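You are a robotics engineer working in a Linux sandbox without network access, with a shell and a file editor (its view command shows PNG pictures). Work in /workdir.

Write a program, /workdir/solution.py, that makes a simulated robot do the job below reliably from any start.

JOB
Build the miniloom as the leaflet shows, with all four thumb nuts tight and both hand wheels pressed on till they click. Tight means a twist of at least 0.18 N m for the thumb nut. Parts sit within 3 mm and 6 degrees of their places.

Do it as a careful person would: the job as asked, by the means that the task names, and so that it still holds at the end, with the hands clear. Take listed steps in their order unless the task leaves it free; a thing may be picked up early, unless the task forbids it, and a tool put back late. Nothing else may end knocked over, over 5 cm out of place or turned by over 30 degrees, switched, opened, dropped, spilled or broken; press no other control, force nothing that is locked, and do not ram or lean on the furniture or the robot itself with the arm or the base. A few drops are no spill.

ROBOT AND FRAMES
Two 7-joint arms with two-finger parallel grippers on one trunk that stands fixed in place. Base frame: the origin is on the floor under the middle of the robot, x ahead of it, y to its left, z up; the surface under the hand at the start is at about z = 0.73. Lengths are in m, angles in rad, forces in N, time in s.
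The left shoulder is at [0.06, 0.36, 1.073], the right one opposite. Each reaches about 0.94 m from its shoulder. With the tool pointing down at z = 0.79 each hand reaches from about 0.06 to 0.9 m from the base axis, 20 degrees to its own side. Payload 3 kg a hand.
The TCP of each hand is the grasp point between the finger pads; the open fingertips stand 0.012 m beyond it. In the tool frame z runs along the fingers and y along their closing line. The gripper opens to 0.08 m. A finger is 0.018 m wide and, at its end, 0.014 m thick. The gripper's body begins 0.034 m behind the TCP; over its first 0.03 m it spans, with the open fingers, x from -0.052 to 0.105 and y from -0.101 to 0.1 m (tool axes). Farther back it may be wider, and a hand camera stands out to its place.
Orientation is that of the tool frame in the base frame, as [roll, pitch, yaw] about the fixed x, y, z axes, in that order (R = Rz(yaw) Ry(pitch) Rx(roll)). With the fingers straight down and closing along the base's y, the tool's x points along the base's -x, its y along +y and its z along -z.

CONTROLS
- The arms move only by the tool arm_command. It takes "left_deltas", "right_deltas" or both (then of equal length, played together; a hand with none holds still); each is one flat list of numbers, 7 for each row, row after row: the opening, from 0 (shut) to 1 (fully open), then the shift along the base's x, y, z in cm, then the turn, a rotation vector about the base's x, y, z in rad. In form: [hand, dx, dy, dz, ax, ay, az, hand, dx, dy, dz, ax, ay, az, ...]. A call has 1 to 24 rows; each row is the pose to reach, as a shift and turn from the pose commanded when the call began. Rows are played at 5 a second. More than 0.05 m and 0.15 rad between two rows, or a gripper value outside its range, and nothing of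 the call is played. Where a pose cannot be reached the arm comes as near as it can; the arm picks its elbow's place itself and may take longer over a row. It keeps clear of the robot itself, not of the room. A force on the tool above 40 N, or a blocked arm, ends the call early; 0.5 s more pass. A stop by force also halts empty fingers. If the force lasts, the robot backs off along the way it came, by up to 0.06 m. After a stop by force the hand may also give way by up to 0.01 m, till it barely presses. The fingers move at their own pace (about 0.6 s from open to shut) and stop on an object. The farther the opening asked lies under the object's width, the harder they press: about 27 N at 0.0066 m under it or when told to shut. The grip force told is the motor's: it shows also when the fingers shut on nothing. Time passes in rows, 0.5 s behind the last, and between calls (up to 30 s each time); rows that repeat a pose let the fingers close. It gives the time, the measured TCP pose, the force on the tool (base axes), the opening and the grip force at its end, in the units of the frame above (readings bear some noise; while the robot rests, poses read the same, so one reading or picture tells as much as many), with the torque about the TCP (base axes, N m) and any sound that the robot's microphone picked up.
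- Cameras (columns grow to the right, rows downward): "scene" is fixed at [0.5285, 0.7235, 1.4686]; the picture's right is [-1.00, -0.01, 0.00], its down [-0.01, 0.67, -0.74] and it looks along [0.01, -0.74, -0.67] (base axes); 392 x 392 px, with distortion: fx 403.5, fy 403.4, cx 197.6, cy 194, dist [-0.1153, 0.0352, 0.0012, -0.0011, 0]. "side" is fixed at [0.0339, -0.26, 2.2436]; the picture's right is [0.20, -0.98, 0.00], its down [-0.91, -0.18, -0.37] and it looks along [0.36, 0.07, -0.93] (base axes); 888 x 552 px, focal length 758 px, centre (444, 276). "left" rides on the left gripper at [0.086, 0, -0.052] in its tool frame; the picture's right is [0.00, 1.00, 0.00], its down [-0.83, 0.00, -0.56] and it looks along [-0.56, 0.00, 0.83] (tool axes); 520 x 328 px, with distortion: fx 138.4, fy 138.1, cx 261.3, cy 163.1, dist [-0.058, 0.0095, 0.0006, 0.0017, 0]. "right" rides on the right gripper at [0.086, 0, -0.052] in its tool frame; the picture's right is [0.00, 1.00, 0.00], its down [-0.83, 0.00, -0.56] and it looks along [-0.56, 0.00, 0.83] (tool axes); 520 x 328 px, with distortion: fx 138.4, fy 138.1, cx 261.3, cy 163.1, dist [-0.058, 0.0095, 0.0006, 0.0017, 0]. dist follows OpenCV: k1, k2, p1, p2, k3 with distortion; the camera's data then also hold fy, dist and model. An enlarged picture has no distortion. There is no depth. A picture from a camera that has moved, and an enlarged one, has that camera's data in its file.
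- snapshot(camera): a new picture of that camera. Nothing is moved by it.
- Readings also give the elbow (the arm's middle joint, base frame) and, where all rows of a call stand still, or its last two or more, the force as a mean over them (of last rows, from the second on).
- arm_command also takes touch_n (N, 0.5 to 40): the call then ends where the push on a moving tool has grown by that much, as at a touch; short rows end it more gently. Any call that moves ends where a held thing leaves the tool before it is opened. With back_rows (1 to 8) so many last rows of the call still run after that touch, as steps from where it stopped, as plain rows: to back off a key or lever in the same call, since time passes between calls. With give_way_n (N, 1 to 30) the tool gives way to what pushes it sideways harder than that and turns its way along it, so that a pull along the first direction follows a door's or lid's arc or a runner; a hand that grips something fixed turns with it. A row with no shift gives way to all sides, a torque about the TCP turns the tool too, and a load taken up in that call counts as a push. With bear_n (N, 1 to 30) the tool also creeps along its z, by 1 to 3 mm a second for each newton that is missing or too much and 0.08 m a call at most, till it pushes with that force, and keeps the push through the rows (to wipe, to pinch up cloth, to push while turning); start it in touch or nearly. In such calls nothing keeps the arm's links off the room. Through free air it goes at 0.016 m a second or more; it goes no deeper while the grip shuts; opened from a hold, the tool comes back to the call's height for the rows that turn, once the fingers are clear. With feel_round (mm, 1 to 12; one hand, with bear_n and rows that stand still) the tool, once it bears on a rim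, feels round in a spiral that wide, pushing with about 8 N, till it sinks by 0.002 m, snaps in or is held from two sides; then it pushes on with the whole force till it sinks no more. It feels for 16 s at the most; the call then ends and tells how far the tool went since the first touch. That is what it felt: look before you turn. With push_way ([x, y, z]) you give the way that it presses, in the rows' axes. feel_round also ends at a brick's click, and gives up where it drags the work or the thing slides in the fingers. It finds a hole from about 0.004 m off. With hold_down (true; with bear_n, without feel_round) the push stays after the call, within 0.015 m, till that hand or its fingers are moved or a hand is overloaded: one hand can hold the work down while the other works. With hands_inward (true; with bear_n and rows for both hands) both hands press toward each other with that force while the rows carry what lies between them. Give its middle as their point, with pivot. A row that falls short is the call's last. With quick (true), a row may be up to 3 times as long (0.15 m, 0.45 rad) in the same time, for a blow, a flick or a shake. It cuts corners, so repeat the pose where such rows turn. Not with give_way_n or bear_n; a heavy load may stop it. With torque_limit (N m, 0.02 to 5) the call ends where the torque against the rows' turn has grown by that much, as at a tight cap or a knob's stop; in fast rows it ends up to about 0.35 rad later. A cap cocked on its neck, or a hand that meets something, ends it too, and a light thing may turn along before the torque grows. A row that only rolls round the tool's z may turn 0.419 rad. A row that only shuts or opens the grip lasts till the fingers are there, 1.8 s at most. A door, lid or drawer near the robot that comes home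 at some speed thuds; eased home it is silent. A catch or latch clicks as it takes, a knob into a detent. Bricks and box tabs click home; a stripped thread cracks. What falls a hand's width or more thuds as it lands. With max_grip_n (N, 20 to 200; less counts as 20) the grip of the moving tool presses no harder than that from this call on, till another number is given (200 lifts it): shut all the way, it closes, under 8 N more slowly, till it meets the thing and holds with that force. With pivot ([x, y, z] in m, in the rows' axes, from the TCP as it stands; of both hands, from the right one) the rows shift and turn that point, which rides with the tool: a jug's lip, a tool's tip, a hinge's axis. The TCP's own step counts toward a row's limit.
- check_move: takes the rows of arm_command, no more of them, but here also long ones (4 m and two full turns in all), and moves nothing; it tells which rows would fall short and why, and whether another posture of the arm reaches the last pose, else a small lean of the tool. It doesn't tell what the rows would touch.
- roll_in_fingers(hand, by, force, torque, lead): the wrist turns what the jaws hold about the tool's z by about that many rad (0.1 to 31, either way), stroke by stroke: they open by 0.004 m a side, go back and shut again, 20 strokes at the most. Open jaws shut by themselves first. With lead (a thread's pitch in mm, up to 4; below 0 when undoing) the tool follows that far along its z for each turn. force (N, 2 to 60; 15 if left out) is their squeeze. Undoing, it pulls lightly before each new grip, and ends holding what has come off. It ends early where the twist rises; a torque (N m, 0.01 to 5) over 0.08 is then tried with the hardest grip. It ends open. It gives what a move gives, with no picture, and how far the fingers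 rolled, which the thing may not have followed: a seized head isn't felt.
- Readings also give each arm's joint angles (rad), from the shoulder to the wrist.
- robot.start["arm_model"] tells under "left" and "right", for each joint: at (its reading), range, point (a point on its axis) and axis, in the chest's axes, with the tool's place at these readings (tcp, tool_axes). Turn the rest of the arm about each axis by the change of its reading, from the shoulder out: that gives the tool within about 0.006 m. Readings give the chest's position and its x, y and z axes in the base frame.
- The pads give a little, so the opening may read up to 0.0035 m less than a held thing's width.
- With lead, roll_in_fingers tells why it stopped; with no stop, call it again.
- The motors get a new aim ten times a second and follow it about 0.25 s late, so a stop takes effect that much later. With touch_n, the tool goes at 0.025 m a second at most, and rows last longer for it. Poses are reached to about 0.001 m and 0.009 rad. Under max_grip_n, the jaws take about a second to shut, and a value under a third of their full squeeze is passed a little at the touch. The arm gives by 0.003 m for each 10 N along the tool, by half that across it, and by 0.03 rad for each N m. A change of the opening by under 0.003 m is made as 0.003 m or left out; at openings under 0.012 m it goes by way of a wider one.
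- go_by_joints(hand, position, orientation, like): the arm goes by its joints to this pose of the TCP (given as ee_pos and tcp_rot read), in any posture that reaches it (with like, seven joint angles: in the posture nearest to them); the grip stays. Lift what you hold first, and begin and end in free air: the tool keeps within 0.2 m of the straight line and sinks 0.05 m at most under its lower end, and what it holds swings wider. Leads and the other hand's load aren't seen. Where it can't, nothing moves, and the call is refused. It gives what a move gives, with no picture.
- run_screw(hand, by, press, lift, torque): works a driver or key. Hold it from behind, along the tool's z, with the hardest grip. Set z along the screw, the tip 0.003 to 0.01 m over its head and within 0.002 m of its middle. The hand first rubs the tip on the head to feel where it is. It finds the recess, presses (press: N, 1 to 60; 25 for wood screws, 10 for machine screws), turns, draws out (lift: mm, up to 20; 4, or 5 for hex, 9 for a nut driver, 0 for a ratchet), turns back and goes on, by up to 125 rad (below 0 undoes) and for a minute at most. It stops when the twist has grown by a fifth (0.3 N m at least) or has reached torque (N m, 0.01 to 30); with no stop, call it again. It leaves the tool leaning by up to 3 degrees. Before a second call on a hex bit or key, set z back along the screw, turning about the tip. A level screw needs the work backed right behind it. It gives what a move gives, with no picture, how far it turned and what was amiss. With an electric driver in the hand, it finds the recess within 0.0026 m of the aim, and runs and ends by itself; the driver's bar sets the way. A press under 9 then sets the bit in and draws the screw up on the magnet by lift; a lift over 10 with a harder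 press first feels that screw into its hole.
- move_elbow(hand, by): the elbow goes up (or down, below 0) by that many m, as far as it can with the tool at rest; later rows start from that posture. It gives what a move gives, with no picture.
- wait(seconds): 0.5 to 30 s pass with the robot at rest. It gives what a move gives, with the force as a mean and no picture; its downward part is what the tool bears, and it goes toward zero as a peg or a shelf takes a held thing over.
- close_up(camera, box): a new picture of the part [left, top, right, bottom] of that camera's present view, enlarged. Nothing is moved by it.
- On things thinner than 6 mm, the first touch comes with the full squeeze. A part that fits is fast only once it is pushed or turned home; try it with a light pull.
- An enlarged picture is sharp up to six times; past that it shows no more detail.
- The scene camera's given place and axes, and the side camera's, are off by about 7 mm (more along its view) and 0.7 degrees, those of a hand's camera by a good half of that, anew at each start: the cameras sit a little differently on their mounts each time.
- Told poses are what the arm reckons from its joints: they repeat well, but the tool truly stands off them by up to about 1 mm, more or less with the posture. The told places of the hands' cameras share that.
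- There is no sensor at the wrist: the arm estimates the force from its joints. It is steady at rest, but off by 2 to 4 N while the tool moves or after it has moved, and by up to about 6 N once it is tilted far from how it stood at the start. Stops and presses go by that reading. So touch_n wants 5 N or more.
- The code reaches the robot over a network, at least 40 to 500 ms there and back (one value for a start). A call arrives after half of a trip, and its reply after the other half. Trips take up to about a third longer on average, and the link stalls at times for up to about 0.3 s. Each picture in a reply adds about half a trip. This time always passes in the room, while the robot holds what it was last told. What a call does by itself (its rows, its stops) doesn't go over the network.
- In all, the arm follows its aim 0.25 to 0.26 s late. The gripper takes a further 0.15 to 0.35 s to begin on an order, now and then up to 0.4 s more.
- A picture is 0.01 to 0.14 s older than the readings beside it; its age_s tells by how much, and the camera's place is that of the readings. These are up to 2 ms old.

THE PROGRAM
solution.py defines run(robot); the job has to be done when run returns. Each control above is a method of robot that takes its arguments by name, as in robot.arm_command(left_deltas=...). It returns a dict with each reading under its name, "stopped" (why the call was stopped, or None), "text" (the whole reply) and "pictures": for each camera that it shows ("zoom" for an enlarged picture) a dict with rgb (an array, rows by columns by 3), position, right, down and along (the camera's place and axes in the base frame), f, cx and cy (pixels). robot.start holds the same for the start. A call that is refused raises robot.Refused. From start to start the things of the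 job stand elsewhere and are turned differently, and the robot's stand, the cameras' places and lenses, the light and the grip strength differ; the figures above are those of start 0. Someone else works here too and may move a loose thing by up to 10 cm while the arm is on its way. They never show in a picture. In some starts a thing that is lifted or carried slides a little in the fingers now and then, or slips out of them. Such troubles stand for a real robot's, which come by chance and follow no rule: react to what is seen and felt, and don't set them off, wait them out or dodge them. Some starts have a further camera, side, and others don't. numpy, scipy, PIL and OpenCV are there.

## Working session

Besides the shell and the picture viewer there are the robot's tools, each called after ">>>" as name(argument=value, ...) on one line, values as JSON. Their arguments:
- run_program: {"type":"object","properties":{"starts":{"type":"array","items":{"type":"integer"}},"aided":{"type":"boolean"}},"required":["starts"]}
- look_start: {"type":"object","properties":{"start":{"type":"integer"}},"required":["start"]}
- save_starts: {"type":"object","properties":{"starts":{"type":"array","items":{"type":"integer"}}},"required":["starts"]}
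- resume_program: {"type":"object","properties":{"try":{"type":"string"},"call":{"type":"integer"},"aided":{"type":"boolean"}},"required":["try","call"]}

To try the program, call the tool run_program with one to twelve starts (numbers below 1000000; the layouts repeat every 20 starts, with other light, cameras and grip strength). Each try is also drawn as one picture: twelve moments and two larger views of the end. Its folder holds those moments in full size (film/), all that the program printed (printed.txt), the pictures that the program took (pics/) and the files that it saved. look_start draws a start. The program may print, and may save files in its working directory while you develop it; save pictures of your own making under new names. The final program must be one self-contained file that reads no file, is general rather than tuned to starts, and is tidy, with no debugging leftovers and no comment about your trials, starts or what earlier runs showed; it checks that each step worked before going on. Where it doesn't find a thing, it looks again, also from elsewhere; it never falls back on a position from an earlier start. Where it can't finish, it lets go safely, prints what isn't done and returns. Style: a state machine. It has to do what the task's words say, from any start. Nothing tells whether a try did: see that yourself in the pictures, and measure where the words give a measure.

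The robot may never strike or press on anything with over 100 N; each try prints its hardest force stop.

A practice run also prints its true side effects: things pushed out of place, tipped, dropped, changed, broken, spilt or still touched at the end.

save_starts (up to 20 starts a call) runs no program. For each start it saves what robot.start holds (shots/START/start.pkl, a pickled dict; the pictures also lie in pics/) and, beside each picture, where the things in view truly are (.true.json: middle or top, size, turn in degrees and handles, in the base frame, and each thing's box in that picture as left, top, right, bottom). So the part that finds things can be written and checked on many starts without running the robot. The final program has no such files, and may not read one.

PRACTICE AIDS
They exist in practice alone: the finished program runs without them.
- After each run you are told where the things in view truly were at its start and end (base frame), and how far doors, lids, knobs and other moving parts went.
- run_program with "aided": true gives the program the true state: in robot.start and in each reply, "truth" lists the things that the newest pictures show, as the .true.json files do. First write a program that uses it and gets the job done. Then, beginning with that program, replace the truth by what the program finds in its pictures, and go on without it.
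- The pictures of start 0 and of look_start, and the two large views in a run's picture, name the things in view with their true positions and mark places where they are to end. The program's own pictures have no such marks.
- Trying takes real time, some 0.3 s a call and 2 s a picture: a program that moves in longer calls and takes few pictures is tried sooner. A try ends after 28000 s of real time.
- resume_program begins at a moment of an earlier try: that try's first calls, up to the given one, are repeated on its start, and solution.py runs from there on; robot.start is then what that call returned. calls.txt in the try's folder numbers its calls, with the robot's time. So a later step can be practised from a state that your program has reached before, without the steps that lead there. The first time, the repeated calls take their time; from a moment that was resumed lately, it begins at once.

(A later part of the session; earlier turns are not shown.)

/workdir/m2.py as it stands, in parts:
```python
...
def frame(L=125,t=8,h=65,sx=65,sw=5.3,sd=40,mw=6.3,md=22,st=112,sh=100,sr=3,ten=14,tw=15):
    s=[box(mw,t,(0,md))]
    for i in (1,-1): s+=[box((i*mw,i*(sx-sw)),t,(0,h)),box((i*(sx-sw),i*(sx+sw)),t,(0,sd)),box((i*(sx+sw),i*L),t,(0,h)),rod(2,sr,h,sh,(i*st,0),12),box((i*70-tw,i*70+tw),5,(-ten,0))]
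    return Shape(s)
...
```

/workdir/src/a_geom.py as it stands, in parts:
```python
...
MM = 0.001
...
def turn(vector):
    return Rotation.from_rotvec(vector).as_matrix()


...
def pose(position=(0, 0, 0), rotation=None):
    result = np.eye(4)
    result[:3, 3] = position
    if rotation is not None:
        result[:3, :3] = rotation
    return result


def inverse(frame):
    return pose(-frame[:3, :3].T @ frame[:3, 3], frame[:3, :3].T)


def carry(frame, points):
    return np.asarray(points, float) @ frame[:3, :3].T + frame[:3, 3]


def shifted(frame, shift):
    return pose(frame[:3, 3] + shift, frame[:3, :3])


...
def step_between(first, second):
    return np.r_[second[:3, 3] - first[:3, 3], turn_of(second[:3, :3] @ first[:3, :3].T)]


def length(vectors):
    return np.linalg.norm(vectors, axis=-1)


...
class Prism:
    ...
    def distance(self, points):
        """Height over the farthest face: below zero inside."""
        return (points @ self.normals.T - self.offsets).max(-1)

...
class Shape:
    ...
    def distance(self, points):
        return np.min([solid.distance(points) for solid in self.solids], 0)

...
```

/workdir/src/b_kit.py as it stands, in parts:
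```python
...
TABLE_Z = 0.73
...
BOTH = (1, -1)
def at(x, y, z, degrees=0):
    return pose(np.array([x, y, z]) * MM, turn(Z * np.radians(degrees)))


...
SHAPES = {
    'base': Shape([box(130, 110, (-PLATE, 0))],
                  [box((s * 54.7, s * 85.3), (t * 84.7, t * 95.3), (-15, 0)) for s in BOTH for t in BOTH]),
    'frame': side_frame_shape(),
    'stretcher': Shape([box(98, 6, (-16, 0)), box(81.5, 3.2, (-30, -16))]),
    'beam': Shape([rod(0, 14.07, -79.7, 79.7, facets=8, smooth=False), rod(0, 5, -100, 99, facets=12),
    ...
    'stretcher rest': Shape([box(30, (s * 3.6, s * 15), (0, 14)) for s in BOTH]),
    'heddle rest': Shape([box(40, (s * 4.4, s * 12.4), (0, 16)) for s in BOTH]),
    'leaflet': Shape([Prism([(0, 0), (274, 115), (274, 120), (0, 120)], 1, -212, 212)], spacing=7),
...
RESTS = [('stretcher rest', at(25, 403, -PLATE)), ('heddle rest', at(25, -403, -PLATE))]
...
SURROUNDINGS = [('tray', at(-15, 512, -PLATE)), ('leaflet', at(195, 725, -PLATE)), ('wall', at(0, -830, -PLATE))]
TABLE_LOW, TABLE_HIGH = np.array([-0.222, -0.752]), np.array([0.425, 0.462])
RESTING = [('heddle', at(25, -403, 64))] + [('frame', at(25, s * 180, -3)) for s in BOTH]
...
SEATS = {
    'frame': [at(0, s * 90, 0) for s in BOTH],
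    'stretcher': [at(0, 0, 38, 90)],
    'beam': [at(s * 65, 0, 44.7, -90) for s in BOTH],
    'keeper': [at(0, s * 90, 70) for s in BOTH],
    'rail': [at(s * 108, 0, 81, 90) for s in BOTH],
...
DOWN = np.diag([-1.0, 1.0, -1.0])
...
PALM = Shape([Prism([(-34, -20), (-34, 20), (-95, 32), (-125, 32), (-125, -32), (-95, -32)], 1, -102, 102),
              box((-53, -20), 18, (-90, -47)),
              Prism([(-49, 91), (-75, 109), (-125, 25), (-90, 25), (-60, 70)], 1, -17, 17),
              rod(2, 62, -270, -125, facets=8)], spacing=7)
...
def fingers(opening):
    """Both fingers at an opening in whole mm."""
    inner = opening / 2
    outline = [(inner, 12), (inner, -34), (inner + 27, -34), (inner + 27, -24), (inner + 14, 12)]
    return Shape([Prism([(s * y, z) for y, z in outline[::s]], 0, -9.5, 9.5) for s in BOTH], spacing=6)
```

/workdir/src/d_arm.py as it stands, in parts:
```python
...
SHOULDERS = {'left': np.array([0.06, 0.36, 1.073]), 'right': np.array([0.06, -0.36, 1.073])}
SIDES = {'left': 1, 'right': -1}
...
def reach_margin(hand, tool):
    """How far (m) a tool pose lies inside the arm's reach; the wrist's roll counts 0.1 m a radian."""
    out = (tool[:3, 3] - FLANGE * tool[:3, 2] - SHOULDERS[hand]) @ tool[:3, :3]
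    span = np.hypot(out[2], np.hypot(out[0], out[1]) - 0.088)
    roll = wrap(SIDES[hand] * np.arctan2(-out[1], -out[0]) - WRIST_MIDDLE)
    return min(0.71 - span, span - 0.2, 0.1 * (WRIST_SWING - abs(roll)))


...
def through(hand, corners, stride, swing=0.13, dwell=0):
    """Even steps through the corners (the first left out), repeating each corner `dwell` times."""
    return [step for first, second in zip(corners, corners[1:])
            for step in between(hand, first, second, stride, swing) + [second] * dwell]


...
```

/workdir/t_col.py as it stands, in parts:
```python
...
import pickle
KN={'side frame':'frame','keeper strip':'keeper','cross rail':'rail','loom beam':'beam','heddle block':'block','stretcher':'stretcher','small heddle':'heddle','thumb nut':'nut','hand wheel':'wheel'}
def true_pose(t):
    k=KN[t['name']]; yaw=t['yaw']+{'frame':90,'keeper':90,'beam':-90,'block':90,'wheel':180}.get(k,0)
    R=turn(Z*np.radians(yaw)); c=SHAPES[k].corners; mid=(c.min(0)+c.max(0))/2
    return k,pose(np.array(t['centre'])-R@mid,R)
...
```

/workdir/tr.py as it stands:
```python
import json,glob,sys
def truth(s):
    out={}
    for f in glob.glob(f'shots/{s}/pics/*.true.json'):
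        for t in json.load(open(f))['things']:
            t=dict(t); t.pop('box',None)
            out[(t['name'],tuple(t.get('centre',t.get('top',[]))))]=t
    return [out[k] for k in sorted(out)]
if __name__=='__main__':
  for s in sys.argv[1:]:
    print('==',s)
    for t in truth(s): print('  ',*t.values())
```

```bash
cd /workdir && cat > src/e_bench.py <<'E'


# ---------------------------------------------------------------- what stands where

class Body:
    """A thing of a known kind at a known pose. It unpacks as (shape, frame)."""

    def __init__(self, kind, frame, seat=None):
        self.kind, self.shape, self.frame, self.seat = kind, SHAPES[kind], frame, seat

    def __iter__(self):
        return iter((self.shape, self.frame))

    @property
    def centre(self):
        return self.frame[:3, 3]

    @property
    def corners(self):
        return carry(self.frame, self.shape.corners)

    @property
    def skin(self):
        return carry(self.frame, self.shape.skin)


class Bench:
    """All that is known of the table: the plate, what stays put, and the loose and the fitted parts."""

    def __init__(self, plate):
        self.plate = Body('base', plate)
        self.origin = pose(plate[:3, 3])
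        self.fixed = [Body(kind, self.origin @ place) for kind, place in RESTS + SURROUNDINGS]
        self.loose, self.fitted = [], []
        self.low, self.high = plate[:2, 3] + TABLE_LOW, plate[:2, 3] + TABLE_HIGH

    def bodies(self, *without):
        return [body for body in [self.plate] + self.fixed + self.fitted + self.loose if body not in without]

    def move_plate(self, frame):
        self.plate.frame = frame
        for part in self.fitted:
            part.frame = frame @ part.seat

    def free_seats(self, kind):
        taken = [part.seat[:3, 3] for part in self.fitted if part.kind == kind]
        return [seat for seat in SEATS[kind] if all(length(seat[:3, 3] - place) > 0.03 for place in taken)]

    def next_kind(self):
        return next((kind for kind in SEATS if self.free_seats(kind)), None)

    def unfound(self, kind):
        return len(self.free_seats(kind)) - sum(part.kind == kind for part in self.loose)

    def when_due(self, kind):
        """The bodies that can't be moved aside when it is this kind's turn."""
        earlier = itertools.takewhile(lambda other: other != kind, SEATS)
        return [self.plate] + self.fixed + self.fitted + [
            Body(other, self.plate.frame @ seat) for other in earlier for seat in self.free_seats(other)]

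    def over_plate(self, point):
        return (np.abs(carry(inverse(self.plate.frame), point)[:2]) < (0.13, 0.11)).all()


class Relief:
    """A height map of some bodies, for finding free ground and the height to travel at."""

    CELL = 5 * MM
    CORNER, SIZE = np.array([-0.1, -1.2]), (300, 480)

    def __init__(self, bodies):
        points = np.vstack([body.skin for body in bodies])
        heights = np.full(self.SIZE, TABLE_Z)
        np.maximum.at(heights, self.cells(points), points[:, 2])
        self.heights, self.padded = ndimage.grey_closing(heights, 4), ndimage.maximum_filter(heights, 9)

    def cells(self, points):
        cells = np.clip(np.round((points[..., :2] - self.CORNER) / self.CELL), 0, np.subtract(self.SIZE, 1))
        return cells[..., 0].astype(int), cells[..., 1].astype(int)

    def room(self, floor):
        """For each cell: how far the ground round it is level at that height."""
        return ndimage.distance_transform_edt(np.abs(self.heights - floor) < 2.5 * MM) * self.CELL

    def route(self, hand, start, goal, load=()):
        """The corners of a way up, across and down that clears everything, or None.
        `load` holds the points of what the hand carries, in the tool's frame."""
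        points = np.vstack([PALM.skin, fingers(30).skin, fingers(80).skin, *load])
        routes = []
        for pulls in itertools.product((0, 0.5, 1), repeat=2):
            turns = [shifted(end, X * pull * (np.clip(end[0, 3], 0.45, 0.5) - end[0, 3]))
                     for end, pull in zip((start, goal), pulls)]
            flat = [start] + [corner for corner, pull in zip(turns, pulls) if pull] + [goal]
            steps = [start] + through(hand, flat, 0.025)
            height = max(start[2, 3], goal[2, 3], *(self.height_for(step, points) for step in steps))
            if all(reach_margin(hand, shifted(step, Z * (height - step[2, 3]))) > -0.005 for step in steps[2:]):
                corners = [shifted(corner, Z * (height - corner[2, 3])) for corner in flat]
                routes.append((height + 0.01 * sum(pulls), corners + [goal]))
                if height < TABLE_Z + 0.25:
                    break
        return min(routes, key=lambda route: route[0])[1] if routes else None

    def height_for(self, tool, points):
        points = carry(tool, points)
        return tool[2, 3] + (self.padded[self.cells(points)] - points[:, 2]).max() + 0.025
E
cat > src/f_plan.py <<'E'


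# ---------------------------------------------------------------- choosing the next move

# For the long parts (mm): width, level of the fingertips, places along the part for the fingers, and
# where along the tool's x the part's middle is best held, so that the camera looks down on its end.
LONG_GRIPS = {
    'frame': (16, 43, (20, 34, 48, 82), 20),
    'stretcher': (12, -17, (0, 20, 40, 55, 70, 85), -20),
    'beam': (26, -10, (10, 25, 40, 50, 60, 70), -10),
    'keeper': (16, -3.3, (15, 30, 45, 60, 75, 90, 105, 118), -30),
    'rail': (24, -4, (12, 28, 44, 60, 74, 86, 98), -12),
    'heddle': (8, -16, (5, 25, 45, 65), -25),
}
FINGER_ROOM, PALM_ROOM, AMPLE_ROOM = 1 * MM, 4 * MM, 6 * MM
EASY, FEASIBLE = 5.0, 99.0


class Grasp:
    """A way to hold a part: `tool` is the tool's pose in the part's frame."""

    def __init__(self, rotation, tips, width, cost):
        tilt = abs(rotation[2, 0])
        self.tool = pose((np.array(tips) + 9 * tilt * Z) * MM, rotation) @ at(0, 0, -12)
        self.width, self.cost = width, cost


def tool_turned(yaw, pitch):
    return turn(Z * np.radians(yaw)) @ turn(Y * np.radians(pitch)) @ DOWN


@functools.lru_cache(maxsize=None)
def grasps(kind):
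    """The ways to hold a kind of part, the best first."""
    found = []
    if kind in LONG_GRIPS:
        width, level, places, best = LONG_GRIPS[kind]
        for place, side, yaw, pitch in itertools.product(places, BOTH, (0, 180), (0, 12, -12, 25, -25, 40, -40)):
            middle = side * place * (1 if yaw == 0 else -1)
            cost = abs(middle - best) / 50 + max(place - 55, 0) / 30 + abs(pitch) / 20
            found.append(Grasp(tool_turned(yaw, pitch), (side * place, 0, level), width, cost))
    elif kind == 'nut':
        for yaw, pitch in itertools.product(range(0, 360, 15), (0, 15, -15, 30, -30)):
            found.append(Grasp(tool_turned(yaw, pitch), (0, 0, -3.5), 26, abs(pitch) / 20))
    elif kind == 'block':
        for yaw, level, pitch in itertools.product(range(0, 360, 90), (26, 38), (0, 15, -15, 30, -30)):
            cost = abs(pitch) / 20 + (yaw % 180) / 180 + (level - 26) / 15
            found.append(Grasp(tool_turned(yaw, pitch), (0, 0, level), 36 if yaw % 180 else 16, cost))
    else:
        for roll, lean, yaw in itertools.product(range(-30, 31, 10), (30, 37, 44, 52, 60), (180, 0)):
            rotation = turn(X * np.radians(roll)) @ turn(Y * np.radians(lean)) @ tool_turned(yaw, 0)
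            found.append(Grasp(rotation, (0, 0, 0), 42, abs(roll) / 30 + (lean - 30) / 30 + (yaw == 0) * 2))
            found[-1].tool[:3, 3] = np.array([5, 0, 2]) * MM
    fitting = [grasp for grasp in found if PALM.distance(carry(inverse(grasp.tool), SHAPES[kind].skin)).min() > 3 * MM]
    return sorted(fitting, key=lambda grasp: grasp.cost)


def likenesses(kind):
    """The turns of a part that leave it as good as before."""
    if kind == 'wheel':
        return [pose(rotation=turn(X * np.radians(roll))) for roll in range(-30, 31, 10)]
    return [at(0, 0, 0, yaw) for yaw in range(0, 360, {'beam': 360, 'nut': 45}.get(kind, 180))]


def way_out(kind, frame):
    """The direction in which a part leaves its seat or rest."""
    return frame[:3, 0] if kind == 'wheel' else Z


class Site:
    """A place where a part lies or may go, among other bodies. It rates the grasps there."""

    def __init__(self, kind, frame, bodies, part=None, seat=None):
        self.kind, self.frame, self.bodies, self.part, self.seat = kind, frame, bodies, part, seat
        self.known = {}

    @functools.cached_property
    def crowd(self):
        skins = [body.skin for body in self.bodies]
        points, owners = np.vstack(skins), np.repeat(np.arange(len(skins)), [len(skin) for skin in skins])
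        near = length(points - self.frame[:3, 3]) < 0.25 + 0.6 * (points[:, 2] - TABLE_Z)
        near &= points[:, 2] > self.frame[2, 3] - 0.04
        return points[near], owners[near]

    def gaps(self, grasp):
        """For each body: how much room to spare it leaves the hand on its way in."""
        if grasp not in self.known:
            points, owners = self.crowd
            tool, gaps = self.frame @ grasp.tool, np.full(len(self.bodies), AMPLE_ROOM)
            out = 0.02 * way_out(self.kind, self.frame)
            for shift in (0 * out, out, out + 0.025 * Z):
                x, y, z = local = tool[:3, :3].T @ (points - tool[:3, 3] - shift).T
                close = (np.abs(y) < 0.113) & (x > -0.073) & (x < 0.12) & (z < 0.02)
                for shape, room, chosen in ((PALM, PALM_ROOM, close & (z < -0.023)),
                                            (fingers(grasp.width + 5), FINGER_ROOM, close & (np.abs(x) < 0.017))):
                    if chosen.any():
                        np.minimum.at(gaps, owners[chosen], shape.distance(local[:, chosen].T) - room)
                if gaps.min() < 0:
                    break
            self.known[grasp] = gaps
        return self.known[grasp]

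    def strain(self, hand, grasp):
        """What the grasp costs here apart from the neighbours; infinite where it can't be made."""
        tool = self.frame @ grasp.tool
        margin = reach_margin(hand, tool)
        tilted = self.seat is not None and (abs(tool[2, 1]) > 0.05 or self.kind == 'nut' and abs(tool[2, 0]) > 0.05)
        if margin < 0 or tilted or carry(tool, PALM.corners)[:, 2].min() < TABLE_Z + 2 * PALM_ROOM:
            return np.inf
        return max(1 - margin / 0.03, 0) + 0.5 * length(tool[:3, 3] - SHOULDERS[hand])

    def cost(self, hand, grasp):
        strain = self.strain(hand, grasp)
        gap = self.gaps(grasp).min() if strain < np.inf else -1
        return strain + 1 - gap / AMPLE_ROOM if gap >= 0 else np.inf

    def usable(self, limit):
        return any(grasp.cost + self.cost(hand, grasp) < limit
                   for grasp in grasps(self.kind) if grasp.cost < limit for hand in SIDES)

    def opening(self, grasp):
        return (grasp.width + 5) * MM + max(self.gaps(grasp).min(), 0)


class Transfer:
    """One pick and place."""

    def __init__(self, hand, grasp, source, target, cost):
        self.hand, self.grasp, self.source, self.target, self.cost = hand, grasp, source, target, cost
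        self.part, self.kind = source.part, source.kind


class Planner:
    """Chooses the next transfer: a part to its seat, or something that must be moved first."""

    def __init__(self, bench):
        self.bench, self.barred = bench, []

    def bar(self, hand, tool):
        """Notes a tool pose that has not worked out."""
        self.barred.append((hand, tool))

    def is_barred(self, hand, tool):
        return any(hand == other and length(step_between(bad, tool) / ([0.008] * 3 + [0.1] * 3)) < 1
                   for other, bad in self.barred)

    def source(self, part, bodies=None):
        return Site(part.kind, part.frame, self.bench.bodies(part) if bodies is None else bodies, part)

    def seats(self, kind, seats=None):
        bench = self.bench
        bodies = bench.when_due(kind) + [part for part in bench.loose if part.kind != kind == bench.next_kind()]
        return [Site(kind, bench.plate.frame @ seat @ twist, bodies, seat=seat @ twist)
                for seat in seats or bench.free_seats(kind) for twist in likenesses(kind)]

    def best(self, sources, targets, limit):
        """The cheapest transfer under the limit from any of the sources to any of the targets."""
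        chosen = None
        for grasp, hand in itertools.product(grasps(sources[0].kind), SIDES):
            cost, ends = grasp.cost, []
            for sites in (sources, targets):
                rated = [(site.cost(hand, grasp), site) for site in sites
                         if cost < limit and not self.is_barred(hand, site.frame @ grasp.tool)]
                extra, site = min(rated, key=lambda pair: pair[0], default=(np.inf, None))
                cost, ends = cost + extra, ends + [site]
            if cost < limit:
                chosen, limit = Transfer(hand, grasp, *ends, cost), cost
        return chosen

    def spots(self, part):
        """Free places for a part, the likeliest first; each is a list of poses that differ only in their turn."""
        bench = self.bench
        if part.kind == 'heddle':
            rest = next(body for body in bench.fixed if body.kind == 'heddle rest')
            along = part.frame[:3, 0] * np.sign(part.frame[0, 0]) * (1, 1, 0)
            slides = [rest.centre[0] + offset - part.centre[0] for offset in (0.035, -0.035, 0.08, -0.08)]
            return [[shifted(part.frame, along * slide)] for slide in slides if abs(slide) > 0.02]
        if part.kind in ('frame', 'wheel'):
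            return []
        relief, rated = Relief(bench.bodies(part)), []
        grid = np.dstack(np.meshgrid(*map(np.arange, bench.low, bench.high - (0.2, 0), (0.01, 0.01)))).reshape(-1, 2)
        for floor, yaw in itertools.product((TABLE_Z, bench.plate.centre[2]), (0, 90)):
            points = grid[:, None] + carry(at(0, 0, 0, yaw), part.shape.skin[::5])[:, :2]
            room = np.minimum(relief.room(floor)[relief.cells(points)].min(1), 0.06)
            edge = np.minimum(points - bench.low, bench.high - points).min((1, 2))
            cost = length(grid - part.centre[:2]) + length(grid - bench.plate.centre[:2]) \
                - 10 * room - 5 * np.minimum(edge, 0.05) + 20 * (floor - TABLE_Z)
            rated += [(cost[i], np.r_[grid[i], floor - part.shape.corners[:, 2].min()], yaw)
                      for i in np.flatnonzero((room > 0.014) & (edge > 0.015))]
        chosen = []
        for _, place, yaw in sorted(rated, key=lambda spot: spot[0]):
            if all(length(place - other) > 0.045 or yaw != turned for other, turned in chosen):
                chosen.append((place, yaw))
        return [[pose(place, turn(Z * np.radians(yaw + half))) for half in (0, 180)] for place, yaw in chosen]

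    def set_aside(self, part, limit, suits=lambda body: True):
        """A transfer to a free place that suits, from which the part can later go to its seat.
        Failing that, one to a place from which the other hand can take it there."""
        source, kind = self.source(part), part.kind
        if not source.usable(limit):
            return None
        present, seats = self.bench.bodies(part), self.seats(kind)
        later = self.bench.when_due(kind) + [other for other in self.bench.loose if other is not part
                                             and list(SEATS).index(other.kind) >= list(SEATS).index(kind)]
        good, relays = [], []
        for frames in self.spots(part):
            sites = [Site(kind, frame, present) for frame in frames]
            final = [site for site in sites if not self.bench.over_plate(site.frame[:3, 3])
                     and suits(Body(kind, site.frame)) and self.best([Site(kind, site.frame, later)], seats, EASY - 1)]
            transfer = self.best([source], final, limit)
            if transfer:
                return transfer
            good, relays = good + final, relays + [sites]
        for sites in relays if good else ():
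            transfer = self.best([source], sites, limit)
            if transfer and self.best([transfer.target], good[:12], EASY - 1):
                return transfer
        return None

    def make_room(self, sources, targets, limit, depth=1):
        """A transfer that takes a neighbour out of the way of a grasp at one of the sources."""
        groups = {}
        for source, grasp, hand in itertools.product(sources, grasps(sources[0].kind), SIDES):
            cost = grasp.cost + source.strain(hand, grasp)
            if cost < limit - 1 and not self.is_barred(hand, source.frame @ grasp.tool):
                blockers = tuple(body for body, gap in zip(source.bodies, source.gaps(grasp)) if gap < 0)
                if blockers and all(body in self.bench.loose for body in blockers) and (
                        not targets or any(cost + target.cost(hand, grasp) < limit - 1 for target in targets)):
                    groups.setdefault((source, blockers), []).append(grasp)
        ordered = sorted(groups, key=lambda key: len(key[1]))[:5]
        for source, blockers in ordered:
            def suits(body):
                site = Site(source.kind, source.frame, [body])
                return any(site.gaps(grasp)[0] >= AMPLE_ROOM / 2 for grasp in groups[source, blockers])

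            for blocker in blockers:
                transfer = self.set_aside(blocker, limit, suits)
                if transfer:
                    return transfer
        for blocker in dict.fromkeys(body for _, blockers in ordered for body in blockers) if depth else ():
            transfer = self.make_room([self.source(blocker)], (), limit, depth - 1)
            if transfer:
                return transfer
        return None

    def shut_in(self):
        """The loose parts that lie on the plate, or that the growing loom would put out of the hands' reach."""
        bench = self.bench
        return [part for part in bench.loose if part.kind not in ('frame', 'wheel', 'heddle', bench.next_kind())
                and (bench.over_plate(part.centre) or not self.source(part, bench.when_due(part.kind)).usable(EASY - 1))]

    def opening_move(self, sources, shut_in):
        """The frame and seat that leave the most of those parts in reach for the moment."""
        choices = []
        for source, seat in itertools.product(sources, self.bench.free_seats('frame')):
            transfer = self.best([source], self.seats('frame', [seat]), FEASIBLE)
            if transfer:
                after = [Body('frame', transfer.target.frame)]
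                freed = sum(self.source(part, self.bench.bodies(part, source.part) + after).usable(EASY)
                            for part in shut_in)
                choices.append((transfer.cost - 10 * freed, transfer))
        return min(choices, key=lambda choice: choice[0], default=(0, None))[1]

    def proposals(self, kind):
        shut_in = self.shut_in()
        sources, seats = [self.source(part) for part in self.bench.loose if part.kind == kind], self.seats(kind)
        for part in shut_in:
            yield self.set_aside(part, FEASIBLE if self.bench.fitted else EASY)
        if kind == 'frame' and shut_in:
            yield self.opening_move(sources, shut_in)
        for limit in (EASY, FEASIBLE):
            yield self.best(sources, seats, limit)
            for source in sources:
                yield self.set_aside(source.part, limit)
            yield self.make_room(sources, seats, limit)
            yield self.make_room(sources, (), limit)

    def next_transfer(self, kind):
        return next(filter(None, self.proposals(kind)), None)
E
cat > t_plan.py <<'E'
from t_col import *
from tr import truth
import time
def bench_of(s):
    T=truth(s); c=np.mean([t['centre'] for t in T if t['name']=='side frame'],0)
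    b=Bench(pose((c[0]-.025,c[1],.75))); b.fixed.append(Body('leaflet',b.origin@at(200,0,-20)))
    b.loose=[Body(k,b.origin@p) for k,p in RESTING]+[Body(*true_pose(t)) for t in T if KN.get(t['name']) not in (None,'frame','wheel','heddle')]
    return b
def simulate(b,s):
    P=Planner(b); out=[]; t=time.time()
    for i in range(32):
        k=b.next_kind()
        if not k: break
        if not any(p.kind==k for p in b.loose):
            st=b.free_seats(k)[0]; b.fitted.append(Body(k,b.plate.frame@st,st)); continue
        j=P.next_transfer(k)
        if not j: out.append('STUCK '+k); break
        g=j.grasp.tool; pitch=np.degrees(np.arcsin(g[2,0])); mid=inverse(g)[0,3]*1e3
        d=f"{j.hand[0].upper()}{j.kind[:3]}"+(f"({mid:.0f},{pitch:.0f}){j.cost:.1f}" if j.cost>2.5 or j.target.seat is None else '')
        j.part.frame=j.target.frame
        if j.target.seat is None: d='*'+d+str(np.round((j.part.centre-b.plate.centre)[:2]*1e3).astype(int).tolist())
        else: j.part.seat=j.target.seat; b.loose.remove(j.part); b.fitted.append(j.part)
        out.append(d)
    print(s,f'{time.time()-t:.0f}s',*out,flush=True)
if __name__=='__main__':
    for s in sys.argv[1:] or range(20): simulate(bench_of(s),s)
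E
python3 --version; export OMP_NUM_THREADS=1 OPENBLAS_NUM_THREADS=1; (timeout 500 python3 t_plan.py $(seq 0 9) > /tmp/a &  timeout 500 python3 t_plan.py $(seq 10 19) >/tmp/b; wait); cat /tmp/a /tmp/b
```

```text
Python 3.13.15
0 4s Rfra Rfra Lstr Lbea *Rhed(-25,0)0.7[105, -403] Rbea Rkee Lkee Rrai Rrai Rnut Rnut *Rnut(-0,-15)1.3[-192, 8] Rnut STUCK wheel
1 4s Rfra Lfra Lstr Lbea *Rbea(70,12)3.8[108, -312] Rbea(41,12)2.8 Rkee Lkee Rrai Lrai Lnut Rnut Lnut *Rblo(0,0)0.5[-102, -282] *Rhed(-25,0)0.6[60, -403] *Rhed(-25,0)0.7[105, -403] STUCK wheel
2 4s Rfra Rfra Lstr Rbea *Rhed(-25,0)0.6[105, -403] Rbea Rkee Lkee Rrai Lrai Rnut Rnut *Lnut(-0,-15)1.3[-102, 268] Lnut STUCK wheel
3 5s *Lblo(0,0)0.4[-192, 8] Lfra Rfra Lstr Lbea Rbea Rkee Lkee Lrai Rrai Rnut Rnut *Rnut(0,15)2.1[-62, -272] Rnut *Rhed(-25,0)0.4[60, -403] *Rhed(-25,0)0.5[105, -403] STUCK wheel
4 15s Rfra Lfra *Lkee(103,12)6.4[-12, 238] Lstr Lbea *Rhed(-25,0)0.5[-55, -403] Rbea Rkee Lkee Lrai Rrai Lnut *Lnut(0,-30)2.4[158, 268] Lnut *Lblo(7,-15)1.3[-112, 268] Rnut *Lblo(0,0)0.5[-112, 278] *Lblo(0,0)0.5[-62, 268] *Lblo(0,0)0.6[-12, 268] *Rhed(-25,0)0.5[60, -403] *Rhed(-25,0)0.6[105, -403] STUCK wheel
5 2s Rfra Lfra Lstr Lbea *Rhed(-25,0)0.7[105, -403] Rbea Lkee *Rkee(-102,12)4.5[28, -342] Rkee Rrai Lrai(-11,-25)2.6 Lnut Rnut Lnut(0,0)2.5 STUCK wheel
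6 2s Rfra Lfra Lstr Lbea *Rbea(70,12)4.1[148, -322] Rbea Rkee Lkee Rrai Lrai Lnut Rnut Lnut *Rhed(-25,0)0.6[60, -403] *Rhed(-25,0)0.6[105, -403] STUCK wheel
7 11s Rfra Lfra Lstr Lbea *Rhed(-22,12)1.0[-55, -403] Rbea Rkee Lkee Lrai Rrai Lnut Lnut *Lnut(0,-30)2.0[-72, 268] Lnut *Rblo(0,0)0.7[-82, 268] *Lblo(0,0)0.7[-32, 278] *Lblo(0,0)0.5[18, 268] *Rhed(-22,12)1.0[60, -403] *Rhed(-25,0)0.5[105, -403] STUCK wheel
8 6s Rfra Lfra Lstr Lbea *Rbea(-66,-25)4.3[198, -382] Rbea Lkee Rkee Rrai Lrai Lnut Rnut *Rblo(7,-15)1.7[-112, -262] *Rnut(-0,30)2.2[-192, -2] Rnut *Rhed(-25,0)0.6[60, -403] *Rhed(-25,0)0.6[105, -403] STUCK wheel
9 1s Rfra Lfra Lstr Lbea *Rhed(-25,0)0.6[105, -403] Rbea Lkee Rkee Rrai Lrai Rnut Lnut Lnut STUCK wheel
10 4s Rfra Lfra Lstr Rbea Lbea Lkee Rkee Lrai Rrai(-59,-12)2.7 Lnut Lnut *Rnut(-0,30)2.1[-102, -262] Rnut *Rhed(-25,0)0.6[60, -403] *Rhed(-25,0)0.6[105, -403] STUCK wheel
11 8s Rfra Lfra Lstr Lbea *Rbea(-70,-12)3.5[-22, -542] Rbea Lkee Rkee Rrai Lrai(-11,-25)2.6 Lnut *Rnut(0,-30)2.1[-192, 28] Rnut *Lnut(-0,-15)1.4[-112, 268] Rnut *Rhed(-25,0)0.7[60, -403] *Rhed(-25,0)0.7[105, -403] STUCK wheel
12 6s Rfra *Lkee(-90,0)3.8[-2, 218] Rfra Lstr Lbea *Rhed(-25,0)0.6[105, -403] Rbea Rkee Lkee(-90,0)3.7 Lrai Rrai Lnut Rnut Lnut *Rblo(0,0)0.5[-52, -262] STUCK wheel
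13 4s Rfra Lfra Lstr Lbea *Rhed(-25,0)0.6[105, -403] Rbea Lkee Rkee Lrai Rrai Rnut Lnut *Lnut(-0,-15)1.3[-112, 268] Lnut STUCK wheel
14 11s Rfra Lfra Lstr Lbea *Rhed(-25,0)0.5[-55, -403] Rbea(41,12)3.0 Lkee Rkee(54,25)4.6 Rrai Lrai Rnut Lnut Rnut *Lblo(0,0)0.5[-122, 278] *Lblo(0,0)0.5[-72, 268] *Lblo(0,0)0.6[-22, 268] *Lblo(0,0)0.6[28, 268] *Rhed(-25,0)0.6[60, -403] *Rhed(-25,0)0.6[105, -403] STUCK wheel
15 8s Lfra Rfra Lstr Lbea *Rhed(-25,0)0.4[-55, -403] Rbea(41,12)2.7 Lkee Rkee(-59,-12)3.5 Lrai Rrai Lnut Rnut *Lnut(-0,-15)1.2[-62, 268] Lnut *Rblo(0,0)0.8[-92, 268] *Lblo(0,0)0.5[8, 268] *Rhed(-25,0)0.5[60, -403] *Rhed(-25,0)0.5[105, -403] STUCK wheel
16 10s Rfra Lfra Lstr Lbea Rbea Lkee Rkee Lrai Rrai Rnut Lnut *Rnut(-0,-15)1.3[-192, 38] Rnut *Lblo(0,0)0.6[-32, 268] *Lblo(0,0)0.6[-32, 278] *Lblo(0,0)0.6[18, 268] *Rhed(-25,0)0.6[60, -403] *Rhed(-25,0)0.7[105, -403] STUCK wheel
17 4s Rfra Lfra Lstr Lbea *Rblo(0,0)0.9[-112, -272] *Rhed(-25,0)0.6[105, -403] *Rbea(-60,0)1.7[-2, -332] Rbea Rkee Lkee(-90,0)3.7 Rrai Lrai(-54,-25)3.4 Lnut Lnut Rnut STUCK wheel
18 6s Lfra *Lrai(74,0)4.7[218, 358] Rfra Lstr Lbea *Rhed(-25,0)0.7[105, -403] Rbea Lkee Rkee Rrai Lrai Lnut Lnut *Rnut(-0,-15)1.5[18, -312] Rnut *Rblo(0,0)0.6[-32, -302] STUCK wheel
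19 1s Rfra Lfra Lstr Lbea *Rhed(-25,0)0.6[-55, -403] Rbea(41,12)3.1 Lkee Rkee Lrai Rrai Lnut Rnut Lnut *Rhed(-25,0)0.6[60, -403] *Rhed(-25,0)0.7[105, -403] STUCK wheel
```

```bash
cd /workdir
sed -i 's/np.array(\[5, 0, 2\]) \* MM/np.array([9, 0, 3.5]) * MM/' src/f_plan.py
cat > tp.sh <<'E'
export OMP_NUM_THREADS=1 OPENBLAS_NUM_THREADS=1; (timeout 500 python3 t_plan.py $(seq 0 9) > /tmp/a 2>&1 &  timeout 500 python3 t_plan.py $(seq 10 19) >/tmp/b 2>&1; wait); cat /tmp/a /tmp/b
E
sh tp.sh | sed -E 's/s [LR*].*nut/s/'
```

```text
0 5s Rwhe Rwhe Lblo Rblo Rhed
1 4s Rwhe *Rhed(-25,0)0.6[105, -403] *Rblo(0,0)0.5[-102, -282] Rwhe Rblo Lblo Rhed
2 4s Rwhe Rwhe Lblo Rblo Rhed
3 5s Rwhe Rwhe(1,60)4.3 Lblo Lblo Rhed
4 9s Rwhe *Rhed(-25,0)0.5[60, -403] Rwhe Lblo Rblo Rhed
5 2s(0,0)2.5 Rwhe Rwhe Rblo Rblo Rhed
6 2s Rwhe Rwhe Rblo Lblo Rhed
7 7s *Rblo(0,0)0.7[-82, 268] Rwhe *Rhed(-22,12)1.0[60, -403] Rwhe Rblo Rblo Rhed
8 7s Rwhe Rwhe Rblo Lblo Rhed
9 1s Rwhe Rwhe Rblo Lblo Rhed
10 4s Rwhe Rwhe Lblo Rblo Rhed
11 8s Rwhe Rwhe Rblo Lblo Rhed
12 4s Rwhe Rwhe Rblo Rblo Rhed
13 4s Rwhe Rwhe Rblo Lblo(15,-30)2.6 Rhed
14 4s *Lblo(0,0)0.5[-122, 278] Rwhe *Rhed(-25,0)0.6[60, -403] Rwhe Rblo Lblo Rhed
15 6s *Rblo(0,0)0.8[-92, 268] Rwhe *Rhed(-25,0)0.5[60, -403] Rwhe Lblo Rblo Rhed
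16 3s Rwhe Rwhe Lblo Rblo Rhed
17 5s Rwhe Rwhe Rblo Lblo Rhed
18 5s Rwhe Rwhe Rblo Rblo Rhed
19 1s Rwhe *Rhed(-25,0)0.6[60, -403] Rwhe Rblo Lblo(15,-30)2.6 Rhed
```

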